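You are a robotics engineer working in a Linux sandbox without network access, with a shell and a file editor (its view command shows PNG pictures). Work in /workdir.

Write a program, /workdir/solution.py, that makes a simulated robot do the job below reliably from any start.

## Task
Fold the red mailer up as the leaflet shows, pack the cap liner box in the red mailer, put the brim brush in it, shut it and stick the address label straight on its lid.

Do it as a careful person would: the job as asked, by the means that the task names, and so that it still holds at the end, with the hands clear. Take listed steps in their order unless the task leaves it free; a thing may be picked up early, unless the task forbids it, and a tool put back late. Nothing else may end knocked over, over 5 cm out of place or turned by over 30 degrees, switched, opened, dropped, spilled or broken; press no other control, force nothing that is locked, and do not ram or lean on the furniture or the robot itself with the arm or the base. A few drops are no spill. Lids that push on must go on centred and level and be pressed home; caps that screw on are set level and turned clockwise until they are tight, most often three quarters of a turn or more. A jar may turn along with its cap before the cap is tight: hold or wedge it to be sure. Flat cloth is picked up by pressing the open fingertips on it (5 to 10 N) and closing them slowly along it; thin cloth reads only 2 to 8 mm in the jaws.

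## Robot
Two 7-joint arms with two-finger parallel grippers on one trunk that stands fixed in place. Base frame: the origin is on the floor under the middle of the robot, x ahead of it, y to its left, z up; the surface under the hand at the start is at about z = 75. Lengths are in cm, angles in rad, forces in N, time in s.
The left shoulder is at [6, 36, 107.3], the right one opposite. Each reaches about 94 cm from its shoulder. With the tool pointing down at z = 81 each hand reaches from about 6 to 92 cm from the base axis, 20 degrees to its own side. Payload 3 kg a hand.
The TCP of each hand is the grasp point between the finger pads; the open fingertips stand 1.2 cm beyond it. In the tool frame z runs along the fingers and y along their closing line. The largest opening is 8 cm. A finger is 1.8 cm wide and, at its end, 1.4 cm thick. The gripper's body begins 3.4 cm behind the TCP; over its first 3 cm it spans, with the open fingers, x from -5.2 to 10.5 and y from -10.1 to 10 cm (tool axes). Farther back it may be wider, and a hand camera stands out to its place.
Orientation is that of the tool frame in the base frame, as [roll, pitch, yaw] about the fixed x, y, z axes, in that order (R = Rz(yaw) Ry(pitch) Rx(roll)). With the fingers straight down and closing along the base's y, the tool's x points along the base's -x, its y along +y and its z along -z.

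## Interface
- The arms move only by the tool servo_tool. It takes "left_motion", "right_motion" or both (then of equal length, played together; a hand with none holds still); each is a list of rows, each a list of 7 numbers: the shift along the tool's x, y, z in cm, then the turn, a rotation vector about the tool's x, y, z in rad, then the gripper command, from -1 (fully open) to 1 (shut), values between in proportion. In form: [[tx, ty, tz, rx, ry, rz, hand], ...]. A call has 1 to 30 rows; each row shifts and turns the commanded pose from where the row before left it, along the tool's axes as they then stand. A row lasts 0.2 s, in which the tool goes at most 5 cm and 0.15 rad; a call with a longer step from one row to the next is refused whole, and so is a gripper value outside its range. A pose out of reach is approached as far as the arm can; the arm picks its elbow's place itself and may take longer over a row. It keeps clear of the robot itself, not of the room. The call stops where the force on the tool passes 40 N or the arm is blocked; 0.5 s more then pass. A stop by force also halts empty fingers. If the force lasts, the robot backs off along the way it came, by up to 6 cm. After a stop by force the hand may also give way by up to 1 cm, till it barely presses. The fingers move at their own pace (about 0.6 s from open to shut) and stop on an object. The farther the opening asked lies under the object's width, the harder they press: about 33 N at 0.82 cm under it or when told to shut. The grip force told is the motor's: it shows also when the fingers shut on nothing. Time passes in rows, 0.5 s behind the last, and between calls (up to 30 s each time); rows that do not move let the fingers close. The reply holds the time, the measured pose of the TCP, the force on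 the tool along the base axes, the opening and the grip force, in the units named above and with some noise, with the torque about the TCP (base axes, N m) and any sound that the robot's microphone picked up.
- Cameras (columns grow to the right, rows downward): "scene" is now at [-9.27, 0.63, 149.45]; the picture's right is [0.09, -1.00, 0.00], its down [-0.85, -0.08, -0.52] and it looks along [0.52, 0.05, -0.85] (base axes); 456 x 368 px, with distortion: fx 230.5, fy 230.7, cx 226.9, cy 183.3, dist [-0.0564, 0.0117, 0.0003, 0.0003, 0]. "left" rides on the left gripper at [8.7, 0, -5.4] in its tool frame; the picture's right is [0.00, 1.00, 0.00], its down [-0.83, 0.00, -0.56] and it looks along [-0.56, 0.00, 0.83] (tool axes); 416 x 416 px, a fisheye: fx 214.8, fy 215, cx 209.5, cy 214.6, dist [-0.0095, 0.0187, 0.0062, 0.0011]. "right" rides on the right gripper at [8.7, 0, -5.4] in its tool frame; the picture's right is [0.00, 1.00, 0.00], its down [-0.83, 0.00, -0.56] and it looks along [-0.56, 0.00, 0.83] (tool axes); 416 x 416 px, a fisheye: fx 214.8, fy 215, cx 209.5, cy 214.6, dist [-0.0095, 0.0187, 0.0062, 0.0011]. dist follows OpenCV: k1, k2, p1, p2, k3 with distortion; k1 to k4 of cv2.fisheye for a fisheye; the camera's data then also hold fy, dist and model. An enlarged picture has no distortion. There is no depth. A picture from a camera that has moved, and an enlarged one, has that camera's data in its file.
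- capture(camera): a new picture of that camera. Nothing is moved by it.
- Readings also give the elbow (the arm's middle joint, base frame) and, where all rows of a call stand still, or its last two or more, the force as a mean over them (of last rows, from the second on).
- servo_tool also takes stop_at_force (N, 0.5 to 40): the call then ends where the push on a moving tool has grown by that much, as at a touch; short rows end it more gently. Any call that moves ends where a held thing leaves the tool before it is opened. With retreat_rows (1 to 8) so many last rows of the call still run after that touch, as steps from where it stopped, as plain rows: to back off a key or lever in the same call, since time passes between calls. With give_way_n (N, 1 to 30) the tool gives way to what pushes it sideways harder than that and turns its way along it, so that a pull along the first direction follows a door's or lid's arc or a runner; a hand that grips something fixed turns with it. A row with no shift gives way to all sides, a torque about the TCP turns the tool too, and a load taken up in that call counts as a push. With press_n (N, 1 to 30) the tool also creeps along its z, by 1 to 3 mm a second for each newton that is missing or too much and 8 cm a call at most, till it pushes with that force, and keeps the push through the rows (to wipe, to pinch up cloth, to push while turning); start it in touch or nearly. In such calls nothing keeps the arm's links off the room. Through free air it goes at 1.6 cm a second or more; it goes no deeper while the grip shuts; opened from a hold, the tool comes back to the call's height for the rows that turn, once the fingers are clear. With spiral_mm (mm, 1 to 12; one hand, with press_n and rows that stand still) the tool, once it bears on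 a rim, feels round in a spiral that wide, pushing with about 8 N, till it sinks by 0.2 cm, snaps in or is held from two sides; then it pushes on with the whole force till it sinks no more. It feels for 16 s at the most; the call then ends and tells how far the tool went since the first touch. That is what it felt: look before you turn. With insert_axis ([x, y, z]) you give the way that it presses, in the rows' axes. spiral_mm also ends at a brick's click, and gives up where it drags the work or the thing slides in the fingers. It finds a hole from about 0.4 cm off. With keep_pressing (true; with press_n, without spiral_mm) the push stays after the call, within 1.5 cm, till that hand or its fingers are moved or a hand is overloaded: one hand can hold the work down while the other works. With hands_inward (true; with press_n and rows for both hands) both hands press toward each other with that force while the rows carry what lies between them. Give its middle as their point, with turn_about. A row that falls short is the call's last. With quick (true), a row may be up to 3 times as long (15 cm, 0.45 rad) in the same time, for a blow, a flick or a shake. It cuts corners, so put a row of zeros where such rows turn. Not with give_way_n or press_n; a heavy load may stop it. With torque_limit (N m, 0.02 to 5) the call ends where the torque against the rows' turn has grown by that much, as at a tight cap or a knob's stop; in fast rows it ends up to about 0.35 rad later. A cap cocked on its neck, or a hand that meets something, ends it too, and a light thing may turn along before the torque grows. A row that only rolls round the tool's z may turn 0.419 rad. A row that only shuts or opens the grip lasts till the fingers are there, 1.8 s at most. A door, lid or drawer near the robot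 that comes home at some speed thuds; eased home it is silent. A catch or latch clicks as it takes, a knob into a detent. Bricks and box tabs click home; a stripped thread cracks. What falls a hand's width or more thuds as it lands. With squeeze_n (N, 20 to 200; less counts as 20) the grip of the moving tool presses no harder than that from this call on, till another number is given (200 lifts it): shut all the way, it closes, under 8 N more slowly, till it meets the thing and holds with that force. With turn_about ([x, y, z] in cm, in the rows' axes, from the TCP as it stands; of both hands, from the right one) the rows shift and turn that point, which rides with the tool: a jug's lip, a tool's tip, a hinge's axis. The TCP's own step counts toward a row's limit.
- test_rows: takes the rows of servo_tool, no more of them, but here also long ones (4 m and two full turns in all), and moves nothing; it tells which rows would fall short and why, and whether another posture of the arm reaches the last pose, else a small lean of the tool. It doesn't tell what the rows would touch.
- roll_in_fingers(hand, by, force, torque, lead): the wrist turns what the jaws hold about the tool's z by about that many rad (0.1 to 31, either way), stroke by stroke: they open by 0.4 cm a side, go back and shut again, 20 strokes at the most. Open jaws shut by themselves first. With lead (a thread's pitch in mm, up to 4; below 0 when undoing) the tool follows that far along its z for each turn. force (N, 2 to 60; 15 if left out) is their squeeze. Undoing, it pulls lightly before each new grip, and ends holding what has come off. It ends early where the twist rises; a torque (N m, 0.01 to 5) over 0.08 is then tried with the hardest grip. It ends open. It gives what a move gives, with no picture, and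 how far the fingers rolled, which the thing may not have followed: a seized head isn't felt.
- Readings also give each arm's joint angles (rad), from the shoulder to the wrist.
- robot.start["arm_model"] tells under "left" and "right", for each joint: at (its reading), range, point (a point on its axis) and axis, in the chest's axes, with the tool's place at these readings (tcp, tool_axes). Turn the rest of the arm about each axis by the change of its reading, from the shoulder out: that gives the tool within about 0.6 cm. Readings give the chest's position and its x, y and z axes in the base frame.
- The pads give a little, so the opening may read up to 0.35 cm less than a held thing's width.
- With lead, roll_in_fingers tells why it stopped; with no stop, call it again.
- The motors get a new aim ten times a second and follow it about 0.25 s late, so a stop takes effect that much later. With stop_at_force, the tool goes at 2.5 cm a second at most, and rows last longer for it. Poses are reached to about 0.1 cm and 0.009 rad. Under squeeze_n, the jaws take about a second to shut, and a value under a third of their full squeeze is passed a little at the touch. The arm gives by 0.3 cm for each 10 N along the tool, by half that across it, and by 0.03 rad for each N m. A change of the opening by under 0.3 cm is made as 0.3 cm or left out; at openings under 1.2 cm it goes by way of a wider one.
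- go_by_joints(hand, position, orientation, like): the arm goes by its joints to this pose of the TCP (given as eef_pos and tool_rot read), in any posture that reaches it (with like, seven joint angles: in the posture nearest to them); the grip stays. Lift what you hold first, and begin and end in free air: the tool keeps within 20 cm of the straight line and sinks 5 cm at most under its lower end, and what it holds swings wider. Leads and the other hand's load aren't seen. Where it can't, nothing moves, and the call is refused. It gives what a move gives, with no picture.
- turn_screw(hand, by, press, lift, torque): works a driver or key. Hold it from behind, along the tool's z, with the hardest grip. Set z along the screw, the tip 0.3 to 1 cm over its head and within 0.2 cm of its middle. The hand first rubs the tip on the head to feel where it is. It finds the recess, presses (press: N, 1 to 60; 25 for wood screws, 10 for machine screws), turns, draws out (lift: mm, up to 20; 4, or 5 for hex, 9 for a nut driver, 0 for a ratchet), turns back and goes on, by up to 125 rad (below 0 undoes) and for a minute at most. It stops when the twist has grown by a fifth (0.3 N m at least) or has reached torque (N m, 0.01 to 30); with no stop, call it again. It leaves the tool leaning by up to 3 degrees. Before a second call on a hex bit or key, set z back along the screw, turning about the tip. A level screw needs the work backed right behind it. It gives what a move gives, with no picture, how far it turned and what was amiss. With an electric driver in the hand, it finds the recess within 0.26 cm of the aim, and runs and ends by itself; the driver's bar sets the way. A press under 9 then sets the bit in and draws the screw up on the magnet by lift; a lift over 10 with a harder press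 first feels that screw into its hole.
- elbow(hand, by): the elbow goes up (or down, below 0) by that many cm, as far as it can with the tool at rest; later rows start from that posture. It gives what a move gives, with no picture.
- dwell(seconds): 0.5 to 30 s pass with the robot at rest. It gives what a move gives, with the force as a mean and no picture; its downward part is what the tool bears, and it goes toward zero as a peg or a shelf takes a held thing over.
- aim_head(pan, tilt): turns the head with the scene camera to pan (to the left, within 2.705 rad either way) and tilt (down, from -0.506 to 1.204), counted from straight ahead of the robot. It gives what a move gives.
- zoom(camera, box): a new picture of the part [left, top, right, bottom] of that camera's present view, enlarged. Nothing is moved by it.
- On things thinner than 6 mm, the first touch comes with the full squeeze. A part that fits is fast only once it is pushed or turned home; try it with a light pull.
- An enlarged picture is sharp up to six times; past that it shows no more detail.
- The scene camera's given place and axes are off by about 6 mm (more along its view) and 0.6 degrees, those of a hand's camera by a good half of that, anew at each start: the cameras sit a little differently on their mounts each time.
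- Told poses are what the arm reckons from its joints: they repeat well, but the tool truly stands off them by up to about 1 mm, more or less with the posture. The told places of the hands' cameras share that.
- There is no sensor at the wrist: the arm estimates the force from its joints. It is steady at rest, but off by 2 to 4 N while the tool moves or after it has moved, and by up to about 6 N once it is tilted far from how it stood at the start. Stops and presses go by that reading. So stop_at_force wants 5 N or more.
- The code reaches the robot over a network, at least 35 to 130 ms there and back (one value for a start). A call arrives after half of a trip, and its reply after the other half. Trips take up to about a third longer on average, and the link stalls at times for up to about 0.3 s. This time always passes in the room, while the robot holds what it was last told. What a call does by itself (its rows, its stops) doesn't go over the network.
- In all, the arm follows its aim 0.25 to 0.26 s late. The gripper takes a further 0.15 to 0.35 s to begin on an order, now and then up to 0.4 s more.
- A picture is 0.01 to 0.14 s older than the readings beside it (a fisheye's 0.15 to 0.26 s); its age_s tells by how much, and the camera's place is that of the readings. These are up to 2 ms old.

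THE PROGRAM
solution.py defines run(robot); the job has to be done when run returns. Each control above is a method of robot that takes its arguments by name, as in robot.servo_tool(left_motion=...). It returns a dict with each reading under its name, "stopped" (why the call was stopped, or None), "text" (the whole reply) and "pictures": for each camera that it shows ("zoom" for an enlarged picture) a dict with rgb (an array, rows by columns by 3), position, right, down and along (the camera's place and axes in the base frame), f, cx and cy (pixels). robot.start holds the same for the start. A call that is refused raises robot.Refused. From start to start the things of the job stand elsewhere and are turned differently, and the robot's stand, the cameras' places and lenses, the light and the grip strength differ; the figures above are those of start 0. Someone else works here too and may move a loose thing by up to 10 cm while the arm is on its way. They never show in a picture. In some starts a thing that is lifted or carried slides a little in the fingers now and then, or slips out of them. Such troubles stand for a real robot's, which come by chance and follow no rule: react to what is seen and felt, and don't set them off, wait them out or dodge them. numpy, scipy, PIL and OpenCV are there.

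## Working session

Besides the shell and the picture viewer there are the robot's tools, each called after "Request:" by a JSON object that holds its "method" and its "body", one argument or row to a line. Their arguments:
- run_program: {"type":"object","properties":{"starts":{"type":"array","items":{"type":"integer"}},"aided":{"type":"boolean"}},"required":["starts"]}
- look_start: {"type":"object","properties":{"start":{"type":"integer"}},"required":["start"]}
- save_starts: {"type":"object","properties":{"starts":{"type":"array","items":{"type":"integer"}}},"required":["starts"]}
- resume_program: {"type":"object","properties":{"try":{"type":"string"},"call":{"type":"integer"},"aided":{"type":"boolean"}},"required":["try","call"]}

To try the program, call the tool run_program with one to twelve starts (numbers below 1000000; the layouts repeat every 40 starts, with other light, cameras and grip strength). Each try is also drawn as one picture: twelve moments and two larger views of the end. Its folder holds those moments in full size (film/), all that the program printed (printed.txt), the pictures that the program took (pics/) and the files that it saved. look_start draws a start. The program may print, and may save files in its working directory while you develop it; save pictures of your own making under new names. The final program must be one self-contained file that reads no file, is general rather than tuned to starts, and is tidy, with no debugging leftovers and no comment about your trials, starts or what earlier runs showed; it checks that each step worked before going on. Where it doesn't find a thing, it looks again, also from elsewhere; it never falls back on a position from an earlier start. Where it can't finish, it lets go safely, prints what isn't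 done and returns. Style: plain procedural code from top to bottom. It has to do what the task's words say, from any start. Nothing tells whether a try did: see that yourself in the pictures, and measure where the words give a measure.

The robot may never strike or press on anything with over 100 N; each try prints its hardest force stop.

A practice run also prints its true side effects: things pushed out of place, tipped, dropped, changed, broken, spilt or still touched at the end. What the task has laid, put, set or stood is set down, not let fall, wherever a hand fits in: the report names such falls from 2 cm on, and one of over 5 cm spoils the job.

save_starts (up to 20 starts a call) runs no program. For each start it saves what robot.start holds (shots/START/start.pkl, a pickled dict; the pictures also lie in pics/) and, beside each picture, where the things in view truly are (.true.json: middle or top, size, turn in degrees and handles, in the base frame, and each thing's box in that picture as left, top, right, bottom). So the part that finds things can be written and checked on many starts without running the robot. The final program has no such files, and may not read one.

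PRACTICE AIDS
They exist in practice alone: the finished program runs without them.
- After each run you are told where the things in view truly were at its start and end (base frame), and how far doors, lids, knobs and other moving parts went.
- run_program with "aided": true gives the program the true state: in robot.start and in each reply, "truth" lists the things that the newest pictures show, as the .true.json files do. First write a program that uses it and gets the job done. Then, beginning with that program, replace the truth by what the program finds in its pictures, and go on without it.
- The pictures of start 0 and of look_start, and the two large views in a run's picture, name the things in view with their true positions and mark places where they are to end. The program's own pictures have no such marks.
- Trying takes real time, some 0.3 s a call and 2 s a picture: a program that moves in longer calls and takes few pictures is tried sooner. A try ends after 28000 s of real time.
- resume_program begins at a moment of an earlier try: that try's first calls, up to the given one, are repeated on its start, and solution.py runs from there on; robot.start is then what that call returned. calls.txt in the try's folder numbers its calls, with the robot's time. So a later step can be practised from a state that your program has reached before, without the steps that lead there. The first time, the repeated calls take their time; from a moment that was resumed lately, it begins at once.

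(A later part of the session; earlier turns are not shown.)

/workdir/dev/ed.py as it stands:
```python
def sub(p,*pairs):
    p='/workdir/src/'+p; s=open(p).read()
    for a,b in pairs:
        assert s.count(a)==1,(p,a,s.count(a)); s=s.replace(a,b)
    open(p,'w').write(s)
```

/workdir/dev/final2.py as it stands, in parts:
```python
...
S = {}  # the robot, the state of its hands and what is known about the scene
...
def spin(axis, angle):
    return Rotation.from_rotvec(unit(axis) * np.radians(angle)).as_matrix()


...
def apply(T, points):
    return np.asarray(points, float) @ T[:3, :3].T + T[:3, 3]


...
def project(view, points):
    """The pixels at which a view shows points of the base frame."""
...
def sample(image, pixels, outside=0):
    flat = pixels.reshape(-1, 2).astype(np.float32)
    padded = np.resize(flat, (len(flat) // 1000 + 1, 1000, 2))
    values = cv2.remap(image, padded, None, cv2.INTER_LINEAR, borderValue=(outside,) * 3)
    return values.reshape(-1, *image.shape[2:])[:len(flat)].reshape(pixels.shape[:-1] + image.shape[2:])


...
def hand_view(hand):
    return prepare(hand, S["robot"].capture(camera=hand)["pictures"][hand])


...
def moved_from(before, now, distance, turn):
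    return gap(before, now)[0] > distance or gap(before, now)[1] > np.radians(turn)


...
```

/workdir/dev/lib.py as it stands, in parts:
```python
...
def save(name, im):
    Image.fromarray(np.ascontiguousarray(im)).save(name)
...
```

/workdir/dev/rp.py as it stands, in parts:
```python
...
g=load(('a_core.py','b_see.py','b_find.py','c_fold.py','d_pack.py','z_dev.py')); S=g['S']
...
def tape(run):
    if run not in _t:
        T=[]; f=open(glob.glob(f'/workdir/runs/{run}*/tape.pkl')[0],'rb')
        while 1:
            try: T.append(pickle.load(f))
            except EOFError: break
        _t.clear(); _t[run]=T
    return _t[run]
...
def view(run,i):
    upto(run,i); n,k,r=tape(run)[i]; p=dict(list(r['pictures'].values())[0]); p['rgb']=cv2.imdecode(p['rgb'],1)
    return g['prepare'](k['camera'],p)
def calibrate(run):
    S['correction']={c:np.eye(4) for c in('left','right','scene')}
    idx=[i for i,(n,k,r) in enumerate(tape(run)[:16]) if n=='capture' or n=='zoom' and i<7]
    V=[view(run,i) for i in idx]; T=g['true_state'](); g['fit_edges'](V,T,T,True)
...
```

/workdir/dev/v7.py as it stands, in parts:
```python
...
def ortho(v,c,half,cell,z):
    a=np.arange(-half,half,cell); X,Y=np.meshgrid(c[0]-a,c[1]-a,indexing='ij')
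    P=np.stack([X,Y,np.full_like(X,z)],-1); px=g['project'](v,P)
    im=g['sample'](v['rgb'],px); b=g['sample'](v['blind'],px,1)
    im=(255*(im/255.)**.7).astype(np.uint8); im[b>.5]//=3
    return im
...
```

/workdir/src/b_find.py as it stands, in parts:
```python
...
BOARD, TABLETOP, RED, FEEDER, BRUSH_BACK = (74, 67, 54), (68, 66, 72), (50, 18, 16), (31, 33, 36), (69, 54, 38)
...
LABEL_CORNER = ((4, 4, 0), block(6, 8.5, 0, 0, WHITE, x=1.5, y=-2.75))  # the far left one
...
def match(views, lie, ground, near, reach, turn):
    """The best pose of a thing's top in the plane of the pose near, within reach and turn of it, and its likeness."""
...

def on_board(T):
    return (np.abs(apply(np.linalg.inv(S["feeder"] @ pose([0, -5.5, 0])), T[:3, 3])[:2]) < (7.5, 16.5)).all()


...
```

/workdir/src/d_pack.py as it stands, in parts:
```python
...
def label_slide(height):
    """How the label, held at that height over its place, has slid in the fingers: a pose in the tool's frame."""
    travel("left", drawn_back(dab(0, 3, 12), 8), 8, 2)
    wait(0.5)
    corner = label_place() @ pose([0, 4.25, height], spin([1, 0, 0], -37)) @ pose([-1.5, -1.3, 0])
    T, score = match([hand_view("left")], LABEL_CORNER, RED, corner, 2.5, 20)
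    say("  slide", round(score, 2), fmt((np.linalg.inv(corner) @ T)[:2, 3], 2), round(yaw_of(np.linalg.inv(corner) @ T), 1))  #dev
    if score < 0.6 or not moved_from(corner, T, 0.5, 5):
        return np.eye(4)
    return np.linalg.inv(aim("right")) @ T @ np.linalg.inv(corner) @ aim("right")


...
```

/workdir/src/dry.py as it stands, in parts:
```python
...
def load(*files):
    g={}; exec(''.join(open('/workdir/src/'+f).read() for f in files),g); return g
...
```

```bash
cd /workdir; cat > dev/sheet2.py <<'E'
import sys,glob,json,os,numpy as np
from PIL import Image,ImageDraw
ds=[d for r in sys.argv[1:] for d in sorted(glob.glob(f'/workdir/runs/{r}_start*'))]
W=240
sheet=Image.new('RGB',(W*6,W*((len(ds)+5)//6)))
for i,d in enumerate(ds):
    js=sorted(glob.glob(d+'/pics/*left.png'))
    a=Image.open(js[-2]).convert('RGB').crop((130,90,310,270)).resize((W,W),Image.BICUBIC)
    x=np.asarray(a).astype(float); x=(x/np.percentile(x,99)).clip(0,1)**.8*255
    sheet.paste(Image.fromarray(x.astype('uint8')),(i%6*W,i//6*W))
    ImageDraw.Draw(sheet).text((i%6*W+3,i//6*W+3),d.split('start')[1],fill=(255,255,0))
sheet.save('/workdir/dev/sheet.png')
E
python dev/sheet2.py 106 107
```

```text
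(no output)
```

View /workdir/dev/sheet.png

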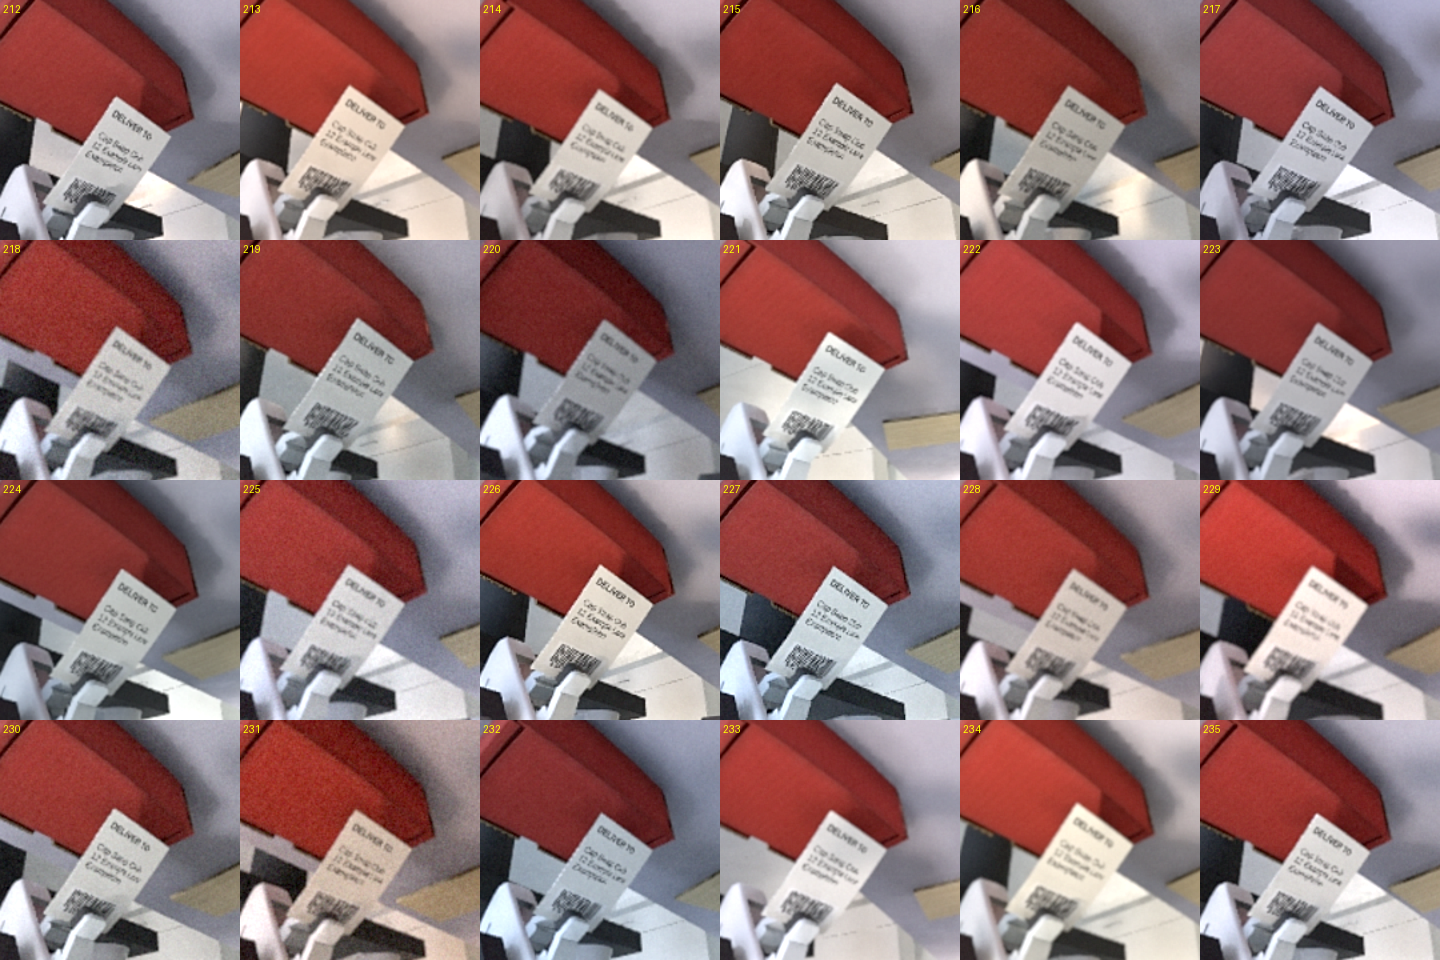

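```bash
cd /workdir/dev; cat rp.py | head -40; grep -n "^def hand_view" -A10 ../src/b_*.py; grep -n "^def prepare" -A32 ../src/b_*.py; grep -n "^def likeness" -A32 ../src/b_*.py; cat ../runs/107_start224/pics/500_left.json
```

```text
"""views from a tape, with the calibration of that run"""
from vt import *
import time
g=load(('a_core.py','b_see.py','b_find.py','c_fold.py','d_pack.py','z_dev.py')); S=g['S']
_t={}
def tape(run):
    if run not in _t:
        T=[]; f=open(glob.glob(f'/workdir/runs/{run}*/tape.pkl')[0],'rb')
        while 1:
            try: T.append(pickle.load(f))
            except EOFError: break
        _t.clear(); _t[run]=T
    return _t[run]
def upto(run,i):
    g['TRUTH'].clear()
    for n,k,r in tape(run)[:i+1]:
        g['take_truth'](r)
        if 'left_eef_pos' in r: last=r
    S.update(at={},force={},width={},elbow={},wound={},clicks=0); g['read'](last)
def view(run,i):
    upto(run,i); n,k,r=tape(run)[i]; p=dict(list(r['pictures'].values())[0]); p['rgb']=cv2.imdecode(p['rgb'],1)
    return g['prepare'](k['camera'],p)
def calibrate(run):
    S['correction']={c:np.eye(4) for c in('left','right','scene')}
    idx=[i for i,(n,k,r) in enumerate(tape(run)[:16]) if n=='capture' or n=='zoom' and i<7]
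    V=[view(run,i) for i in idx]; T=g['true_state'](); g['fit_edges'](V,T,T,True)
def ortho(v,F,half,cell):
    a=np.arange(-half,half,cell); Y,X=np.meshgrid(-a,a,indexing='ij')
    px=g['project'](v,g['apply'](F,np.stack([X,Y,0*X],-1))); im=g['sample'](v['rgb'],px); b=g['sample'](v['blind'],px,1)
    im=(255*(im/255.)**.55).astype(np.uint8); im[b>.5]//=3
    return im
../src/b_see.py:315:def hand_view(hand):
../src/b_see.py-316-    return prepare(hand, S["robot"].capture(camera=hand)["pictures"][hand])
../src/b_see.py-317-
../src/b_see.py-318-
../src/b_see.py-319-def scene_view(middle, radius):
../src/b_see.py-320-    """An enlarged view from the head of what lies within radius of middle."""
../src/b_see.py-321-    whole = S["scene"]
../src/b_see.py-322-    size = np.array(whole["red"].shape[::-1])
../src/b_see.py-323-    half = min(whole["focal"][0] * radius / np.linalg.norm(whole["frame"][:3, 3] - middle), size.min() / 2)
../src/b_see.py-324-    centre = project(whole, np.asarray(middle, float)).clip(half, size - half)
../src/b_see.py-325-    box = [int(v) for v in (*(centre - half), *(centre + half))]
../src/b_see.py:41:def prepare(camera, picture):
../src/b_see.py-42-    """A view: a picture with its corrected camera, its red parts and the parts that the robot hides."""
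../src/b_see.py-43-    frame = pose(picture["position"], np.column_stack([picture[k] for k in ("right", "down", "along")]))
../src/b_see.py-44-    rgb = cv2.GaussianBlur(picture["rgb"].astype(np.float32), (0, 0), 0.7)
../src/b_see.py-45-    view = dict(camera=camera, frame=frame @ S["correction"][camera], rgb=rgb, fisheye=picture.get("dist") if camera in HANDS else None,
../src/b_see.py-46-                focal=np.array([picture["f"], picture.get("fy", picture["f"])]), centre=np.array([picture["cx"], picture["cy"]]))
../src/b_see.py-47-    r, g, b = cv2.split(cv2.GaussianBlur(rgb, (0, 0), 0.7))
../src/b_see.py-48-    view["red"] = np.float32(r > 0.92 * (g + b) + 3)
../src/b_see.py-49-    view["redness"] = rgb[..., 0] - 1.25 * rgb[..., 1]
../src/b_see.py-50-    blind = np.zeros(rgb.shape[:2], np.float32)
../src/b_see.py-51-    if camera in HANDS:
../src/b_see.py-52-        rows, columns = np.indices(blind.shape)
../src/b_see.py-53-        blind[(np.hypot(columns - picture["cx"], rows - picture["cy"]) > 1.08 * picture["f"])
../src/b_see.py-54-              | (rows > picture["cy"] + 0.6 * picture["f"])] = 1
../src/b_see.py-55-    for hand in HANDS:
../src/b_see.py-56-        centres, radii = robot_balls(hand, hand == camera)
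../src/b_see.py-57-        local = apply(np.linalg.inv(view["frame"]), centres)
../src/b_see.py-58-        reach = local[:, 2] if camera == "scene" else np.linalg.norm(local, axis=1)
../src/b_see.py-59-        for pixel, radius, distance in zip(project(view, centres)[local[:, 2] > 2], radii[local[:, 2] > 2], reach[local[:, 2] > 2]):
../src/b_see.py-60-            cv2.circle(blind, tuple(map(int, pixel)), int(1.05 * picture["f"] * radius / distance), 1, -1)
../src/b_see.py-61-    view["blind"] = blind
../src/b_see.py-62-    return view
../src/b_see.py-63-
../src/b_see.py-64-
../src/b_see.py-65-# ---------------------------------------------------------------- the mailer's shape
../src/b_see.py-66-
../src/b_see.py-67-def oblong(x0, x1, y0, y1):
../src/b_see.py-68-    return [(x0, y0), (x1, y0), (x1, y1), (x0, y1)]
../src/b_see.py-69-
../src/b_see.py-70-
../src/b_see.py-71-def blank_panels():
../src/b_see.py-72-    """name: (parent, a point on its hinge, the hinge's direction, outline), all in the flat blank."""
../src/b_see.py-73-    tuck = [(6.8, 20.46), (6.8, 24.3), (6.2, 25.6), (4.8, 26.1)]
../src/b_find.py:39:def likeness(views, lie, ground, places, yaw, pitch):
../src/b_find.py-40-    """How like the thing (from -1 to 1) the pictures are if its top is at each of the places."""
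../src/b_find.py-41-    (length, width, _), layers = lie
../src/b_find.py-42-    xs, ys = (np.arange(pitch / 2, size / 2 + max(0.4 * width, 1.3), pitch) for size in (length, width))
../src/b_find.py-43-    spots = np.array([(x, y) for x in np.r_[-xs, xs] for y in np.r_[-ys, ys]])
../src/b_find.py-44-    axes = spin([0, 0, 1], yaw)[:, :2]
../src/b_find.py-45-    points = places[:, None] + spots @ axes.T
../src/b_find.py-46-    total, weight = 0, 0
../src/b_find.py-47-    for view in views:
../src/b_find.py-48-        ray = places.mean(0) - view["frame"][:3, 3]
../src/b_find.py-49-        pixels = project(view, points)
../src/b_find.py-50-        clear = 1 - sample(view["blind"], pixels, 1)[..., None]
../src/b_find.py-51-        parts = []
../src/b_find.py-52-        for colours in (sample(view["rgb"], pixels), painted(layers, ground, spots, ray @ axes / abs(ray[2]))):
../src/b_find.py-53-            shades = np.sqrt(colours)
../src/b_find.py-54-            mean = ((clear * shades).sum(1, keepdims=True) + 1e-3) / (clear.sum(1, keepdims=True) + 1e-3)
../src/b_find.py-55-            parts.append(clear * (shades / mean - 1) @ HUES)
../src/b_find.py-56-        both, seen, meant = (np.einsum("ijk,ijk->i", parts[a], parts[b]) for a, b in ((0, 1), (0, 0), (1, 1)))
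../src/b_find.py-57-        share = clear.mean((1, 2)) ** 3
../src/b_find.py-58-        total, weight = total + share * 2 * both / (seen + meant + 1e-6), weight + share
../src/b_find.py-59-    return total / np.maximum(weight, 0.5)
../src/b_find.py-60-
../src/b_find.py-61-
../src/b_find.py-62-def match(views, lie, ground, near, reach, turn):
../src/b_find.py-63-    """The best pose of a thing's top in the plane of the pose near, within reach and turn of it, and its likeness."""
../src/b_find.py-64-    views = [dict(view, frame=np.linalg.inv(near) @ view["frame"]) for view in views]
../src/b_find.py-65-    guesses, coarse = [(0, np.zeros(3), 0)], max(lie[0][1] / 6, 0.8)
../src/b_find.py-66-    for step, twist, pitch, kept in ((coarse, 10, coarse, 8), (0.4, 4, 0.6, 1), (0.12, 1.5, 0.25, 1), (0.04, 0.5, 0.2, 1)):
../src/b_find.py-67-        steps, turns = (size * np.arange(-(span // size), span // size + 1) for span, size in ((reach, step), (turn, twist)))
../src/b_find.py-68-        trials = []
../src/b_find.py-69-        for _, place, yaw in guesses:
../src/b_find.py-70-            places = place + np.array([(x, y, 0) for x in steps for y in steps])
../src/b_find.py-71-            for angle in yaw + turns:
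{"position": [63.71, 27.6, 96.11], "right": [0.7156, -0.6985, 0.0027], "down": [-0.3249, -0.3293, 0.8866], "along": [-0.6184, -0.6353, -0.4626], "f": 214.8, "cx": 209.5, "cy": 214.6, "fy": 215.0, "dist": [-0.0095, 0.0187, 0.0062, 0.0011], "model": "fisheye", "age_s": 0.192}
```

```bash
cd /workdir/dev; cat > ls3.py <<'E'
from rp import *
import json
pose=g['pose']
cam=pose([8.7,0,-5.4],np.array([[0,1,0],[-.828,0,-.561],[-.561,0,.828]]).T)
S['correction']={c:np.eye(4) for c in('left','right','scene')}
g['say']=lambda *a:None; g['found']=lambda *a:None
def case(d):
    f=sorted(glob.glob(d+'/pics/*left.png'))[-2][:-4]
    p=json.load(open(f+'.json')); p['rgb']=cv2.imread(f+'.png')[...,::-1].copy()
    F=pose(p['position'],np.column_stack([p[k] for k in('right','down','along')]))
    L=F@np.linalg.inv(cam)
    S['mailer']=np.eye(4)
    rel=g['drawn_back'](g['dab'](0,3,12),8)
    M=L@np.linalg.inv(rel); S['mailer']=M
    S.update(at={'left':L,'right':pose([50,-80,130])},width={'left':8,'right':8},elbow={'left':np.array([0,60,140.]),'right':np.array([0,-36,140.])})
    return g['prepare']('left',p)
def corner(): return g['label_place']()@pose([0,4.25,2.2],g['spin']([1,0,0],-37))@pose([-1.5,-1.3,0])
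if __name__=='__main__':
  for r in sys.argv[1:]:
    for d in sorted(glob.glob(f'/workdir/runs/{r}_start*')):
        v=case(d); c=corner()
        T,s=g['match']([v],g['LABEL_CORNER'],g['RED'],c,2.5,20); E=np.linalg.inv(c)@T
        print(d[-3:],S['mailer'][:3,3].round(1),round(g['yaw_of'](S['mailer']),1),round(s,2),E[:2,3].round(2),round(g['yaw_of'](E),1))
E
python ls3.py 106 107; grep -n "^def moved_from" -A5 ../src/*.py
```

```text
212 [50.6 14.5 74.9] -89.3 0.9 [ 0.12 -0.32] -4.0
213 [51.5 23.1 75. ] -88.8 0.93 [-0.8  -0.04] -2.5
214 [52.4 29.4 74.9] -88.9 0.94 [-0.04  0.08] 0.0
215 [56.5 27.  75. ] -89.1 0.93 [-0.44  0.36] -1.0
216 [52.6 15.9 75.1] -89.4 0.91 [-0.76  0.  ] -3.5
217 [50.5 14.5 75. ] -91.3 0.94 [-0.08  0.36] -3.0
218 [50.2 24.  75. ] -89.1 0.92 [-0.28  0.24] -3.5
219 [56.4 19.6 74.9] -85.0 0.95 [-0.48  0.72] -4.0
220 [52.1 16.9 74.9] -89.8 0.93 [-0.08  0.88] -4.0
221 [62.2 19.7 75. ] -71.5 0.89 [-0.48 -0.32] -1.5
222 [50.7 17.1 75. ] -88.1 0.94 [-0.48  0.44] -2.0
223 [50.7 20.2 75.1] -89.9 0.93 [-0.36  0.48] -1.5
224 [50.5 17.  75. ] -89.3 0.93 [0.16 0.32] -2.5
225 [50.8 11.8 75. ] -89.0 0.9 [-0.8   0.08] -3.0
226 [51.9 20.7 75. ] -88.2 0.91 [-0.08  0.44] -2.5
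227 [50.3 30.1 75. ] -89.3 0.95 [-0.48  0.08] -0.5
228 [50.7  7.4 74.9] -89.9 0.92 [-0.36  0.  ] -3.5
229 [50.  29.8 74.9] -88.8 0.93 [-0.48  0.04] -1.0
230 [51.3 12.1 75.1] -89.5 0.91 [-0.36  0.04] -2.0
231 [50.6 25.3 74.9] -90.3 0.9 [-0.16  0.04] -2.0
232 [50.7 13.5 74.9] -89.1 0.91 [0.32 0.08] -4.0
233 [56.9 12.5 75. ] -77.2 0.92 [-0.44 -0.16] -3.5
234 [57.3 22.9 74.9] -90.6 0.94 [-0.4   0.44] -2.5
235 [51.1 18.2 74.9] -88.4 0.9 [ 0.04 -0.16] -2.5
../src/b_see.py:358:def moved_from(before, now, distance, turn):
../src/b_see.py-359-    return gap(before, now)[0] > distance or gap(before, now)[1] > np.radians(turn)
../src/b_see.py-360-
../src/b_see.py-361-
../src/b_see.py-362-def look_before_touching():
../src/b_see.py-363-    before = S["mailer"]
```

```bash
cd /workdir/dev; cat > ls4.py <<'E'
from ls3 import *
ims=[]
for d in ['106_start212','106_start213','106_start214','106_start220','107_start224','107_start226','107_start227','107_start232']:
    v=case('/workdir/runs/'+d); F=corner()@pose([1.5,-2.95,0])
    im=ortho(v,F,6,1/30.).copy()
    cv2.rectangle(im,(int(180-90),int(180-127.5)),(180+90,int(180+127.5)),(0,255,0),1)
    ims.append(im)
cv2.imwrite('o.png',np.vstack([np.hstack(ims[:4]),np.hstack(ims[4:])])[...,::-1])
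E
python ls4.py
```

```text
(no output)
```

View /workdir/dev/o.png

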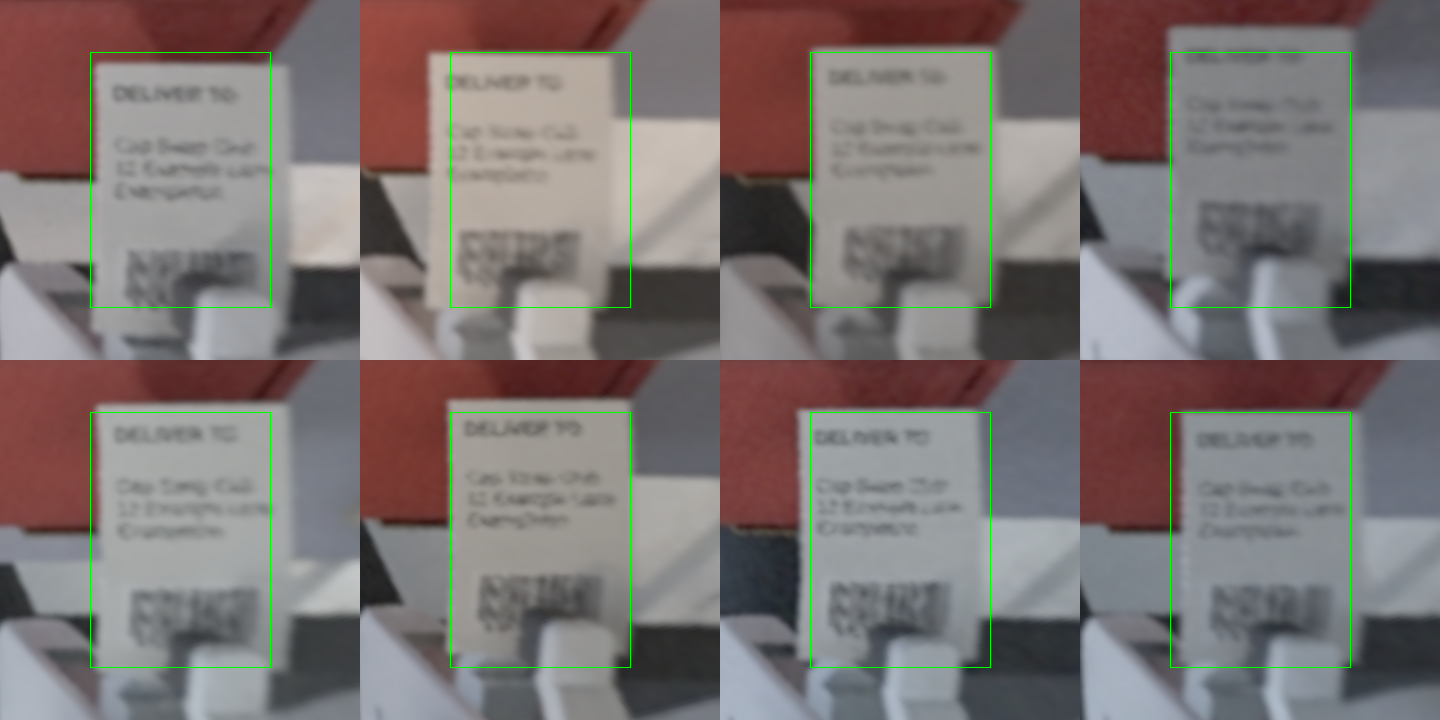

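```bash
cd /workdir/dev; cat > e17.py <<'E'
from ed import sub
sub('../src/b_find.py',('''def on_board(T):''','''def square_to_corner(view, T):
    """Fits the pose T of LABEL_CORNER closely to the two edges of the paper."""
    across = np.linspace(-0.4, 0.4, 33)
    spots = np.array([(x, 1.5, 0) for x in np.linspace(-1, 2.4, 10)] + [(-1.5, y, 0) for y in np.linspace(-1.2, 1, 7)])
    normals = np.array([(0, 1, 0)] * 10 + [(-1, 0, 0)] * 7)
    effect = np.column_stack([normals[:, :2], np.cross(spots, normals)[:, 2]])
    for _ in range(3):
        green = sample(view["rgb"], project(view, apply(T, spots[:, None] + across[:, None] * normals[:, None])))[..., 1]
        fall = (green[:, :-2] - green[:, 2:]).clip(1e-3) ** 2
        (x, y, turn), *_ = np.linalg.lstsq(effect * fall.sum(1, keepdims=True), fall @ across[1:-1], rcond=None)
        T = T @ pose([x, y, 0], spin([0, 0, 1], np.degrees(turn)))
    return T


def on_board(T):'''))
sub('../src/d_pack.py',('''    T, score = match([hand_view("left")], LABEL_CORNER, RED, corner, 2.5, 20)
''','''    view = hand_view("left")
    T, score = match([view], LABEL_CORNER, RED, corner, 2.5, 20)
    T = square_to_corner(view, T) if score > 0.6 else corner
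'''),('''    if score < 0.6 or not moved_from(corner, T, 0.5, 5):''','''    if not moved_from(corner, T, 0.5, 3):'''))
E
python e17.py
sed -i "s/E=np.linalg.inv(c)@T$/E0=np.linalg.inv(c)@T; E=np.linalg.inv(c)@g['square_to_corner'](v,T)/; s/round(s,2),E/round(s,2),E0[:2,3].round(2),round(g['yaw_of'](E0),1),'->',E/" ls3.py; python ls3.py 106 107; grep -n "slide" ../runs/10[1-5]*/log.txt
```

```text
212 [50.6 14.5 74.9] -89.3 0.9 [ 0.12 -0.32] -4.0 -> [ 0.2  -0.56] -0.3
213 [51.5 23.1 75. ] -88.8 0.93 [-0.8  -0.04] -2.5 -> [-0.68 -0.23] -0.2
214 [52.4 29.4 74.9] -88.9 0.94 [-0.04  0.08] 0.0 -> [ 0.09 -0.05] 0.6
215 [56.5 27.  75. ] -89.1 0.93 [-0.44  0.36] -1.0 -> [-0.35  0.17] 0.7
216 [52.6 15.9 75.1] -89.4 0.91 [-0.76  0.  ] -3.5 -> [-0.7  -0.25] 0.6
217 [50.5 14.5 75. ] -91.3 0.94 [-0.08  0.36] -3.0 -> [-0.01  0.13] 0.4
218 [50.2 24.  75. ] -89.1 0.92 [-0.28  0.24] -3.5 -> [-0.2  -0.02] -0.1
219 [56.4 19.6 74.9] -85.0 0.95 [-0.48  0.72] -4.0 -> [-0.48  0.46] -0.0
220 [52.1 16.9 74.9] -89.8 0.93 [-0.08  0.88] -4.0 -> [-0.05  0.65] -0.4
221 [62.2 19.7 75. ] -71.5 0.89 [-0.48 -0.32] -1.5 -> [-0.39 -0.54] 1.6
222 [50.7 17.1 75. ] -88.1 0.94 [-0.48  0.44] -2.0 -> [-0.38  0.23] 0.2
223 [50.7 20.2 75.1] -89.9 0.93 [-0.36  0.48] -1.5 -> [-0.25  0.27] 1.8
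224 [50.5 17.  75. ] -89.3 0.93 [0.16 0.32] -2.5 -> [0.27 0.07] 0.7
225 [50.8 11.8 75. ] -89.0 0.9 [-0.8   0.08] -3.0 -> [-0.74 -0.18] 0.9
226 [51.9 20.7 75. ] -88.2 0.91 [-0.08  0.44] -2.5 -> [-0.03  0.22] 0.4
227 [50.3 30.1 75. ] -89.3 0.95 [-0.48  0.08] -0.5 -> [-0.35 -0.1 ] 0.4
228 [50.7  7.4 74.9] -89.9 0.92 [-0.36  0.  ] -3.5 -> [-0.29 -0.25] 0.8
229 [50.  29.8 74.9] -88.8 0.93 [-0.48  0.04] -1.0 -> [-0.46 -0.13] 0.9
230 [51.3 12.1 75.1] -89.5 0.91 [-0.36  0.04] -2.0 -> [-0.26 -0.19] 0.3
231 [50.6 25.3 74.9] -90.3 0.9 [-0.16  0.04] -2.0 -> [-0.08 -0.19] 1.5
232 [50.7 13.5 74.9] -89.1 0.91 [0.32 0.08] -4.0 -> [ 0.39 -0.17] 0.0
233 [56.9 12.5 75. ] -77.2 0.92 [-0.44 -0.16] -3.5 -> [-0.38 -0.42] 0.5
234 [57.3 22.9 74.9] -90.6 0.94 [-0.4   0.44] -2.5 -> [-0.3   0.19] 0.7
235 [51.1 18.2 74.9] -88.4 0.9 [ 0.04 -0.16] -2.5 -> [ 0.13 -0.37] 0.4
../runs/102_start211/log.txt:114:  slide 0.95 [-0.08,1.56] 0.5
../runs/102_start211/log.txt:116:  slide 0.96 [1.24,1.16] -7.5
../runs/102_start211/log.txt:118:  slide 0.94 [-1.28,1.68] 5.5
../runs/102_start211/log.txt:120:  slide 0.94 [-0.20,0.36] -2.0
../runs/103_start204/log.txt:114:  slide -0.1 [2.00,-3.68] -8.0
../runs/103_start204/log.txt:116:  slide 0.04 [0.88,-2.40] 24.0
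../runs/103_start204/log.txt:118:  slide 0.19 [0.68,-2.76] -2.0
../runs/103_start204/log.txt:120:  slide 0.31 [0.12,-2.28] 1.0
```

```bash
cd /workdir/dev; cat > ls5.py <<'E'
from rp import *
import re
pose=g['pose']
T=tape('102_start211')
calibrate('102_start211')
idx=[i for i,(n,k,r) in enumerate(T) if n=='capture' and k['camera']=='left'][-7:]
for i in idx:
    v=view('102_start211',i)
    S['mailer']=np.eye(4); M=S['at']['left']@np.linalg.inv(g['drawn_back'](g['dab'](0,3,12),8)); S['mailer']=M
    if abs(M[2,3]-75)>.5 or M[2,2]<.999: continue
    c=g['label_place']()@pose([0,4.25,2.2],g['spin']([1,0,0],-37))@pose([-1.5,-1.3,0])
    A,s=g['match']([v],g['LABEL_CORNER'],g['RED'],c,2.5,20); E0=np.linalg.inv(c)@A; E=np.linalg.inv(c)@g['square_to_corner'](v,A)
    R=np.linalg.inv(c)@S['at']['right']
    if 'R0' not in dir(): R0=R
    print(i,round(s,2),E0[:2,3].round(2),round(g['yaw_of'](E0),1),'->',E[:2,3].round(2),round(g['yaw_of'](E),1),' hand turned',round(g['yaw_of'](R@np.linalg.inv(R0)),1),(R@np.linalg.inv(R0)@np.array([0,0,0,1]))[:3].round(2))
E
python ls5.py 2>&1 | tail; sed -n 110,124p ../runs/102_start211/log.txt | cut -c1-200
```

```text
426 0.96 [-0.04  1.52] 0.5 -> [0.08 1.4 ] 0.6  hand turned 0.0 [-0. -0. -0.]
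430 0.96 [1.4  1.16] -7.5 -> [1.51 1.05] -7.9  hand turned -8.1 [ 1.17 -0.31 -0.01]
434 0.94 [-1.28  1.6 ] 5.5 -> [-1.31  1.44] 8.0  hand turned 7.7 [-1.17  0.08 -0.06]
438 0.94 [-0.24  0.2 ] -1.5 -> [-0.13  0.03] 0.2  hand turned -0.1 [-0.1  -1.29 -0.23]
[peeled] #413 R[34.2,18.7,22.3] f[1,-2,-2] w0.05 d[0.12,-0.10]0.1 
  found #416 label q0.25 [0.15,4.46,-11.52]-5.0
--- resumed
  look #421 q0.92 e[-0.1,0.1]0 lid=92(+7) tuck=88(-12) Lf=89(-9) 
  slide 0.95 [-0.08,1.56] 0.5
test [0.00,0.00,1.30] [0.0,0.0,0.0] [-0.03,0.14,1.57] [-0.0,-0.5,0.0]
  slide 0.96 [1.24,1.16] -7.5
test [0.40,0.00,0.70] [0.0,8.0,0.0] [0.30,0.08,1.01] [0.1,7.5,-0.6]
  slide 0.94 [-1.28,1.68] 5.5
test [-0.40,0.00,1.60] [0.0,-8.0,0.0] [-0.54,0.16,1.90] [0.1,-5.5,0.5]
  slide 0.94 [-0.20,0.36] -2.0
[pin] #441 L[2.1,3.0,6.9] f[-1,-3,13] w0.0 R[3.1,-2.5,8.0] f[-2,1,-4] w0.05 d[0.05,0.07]-0.1 
  look #457 q0.87 e[0.1,0.1]-0 Lf=89(-9) 
  found #457 label q0.45 [-0.12,-0.04,0.40]0.5
END liner [-0.20,0.50,2.00] 0.0
```

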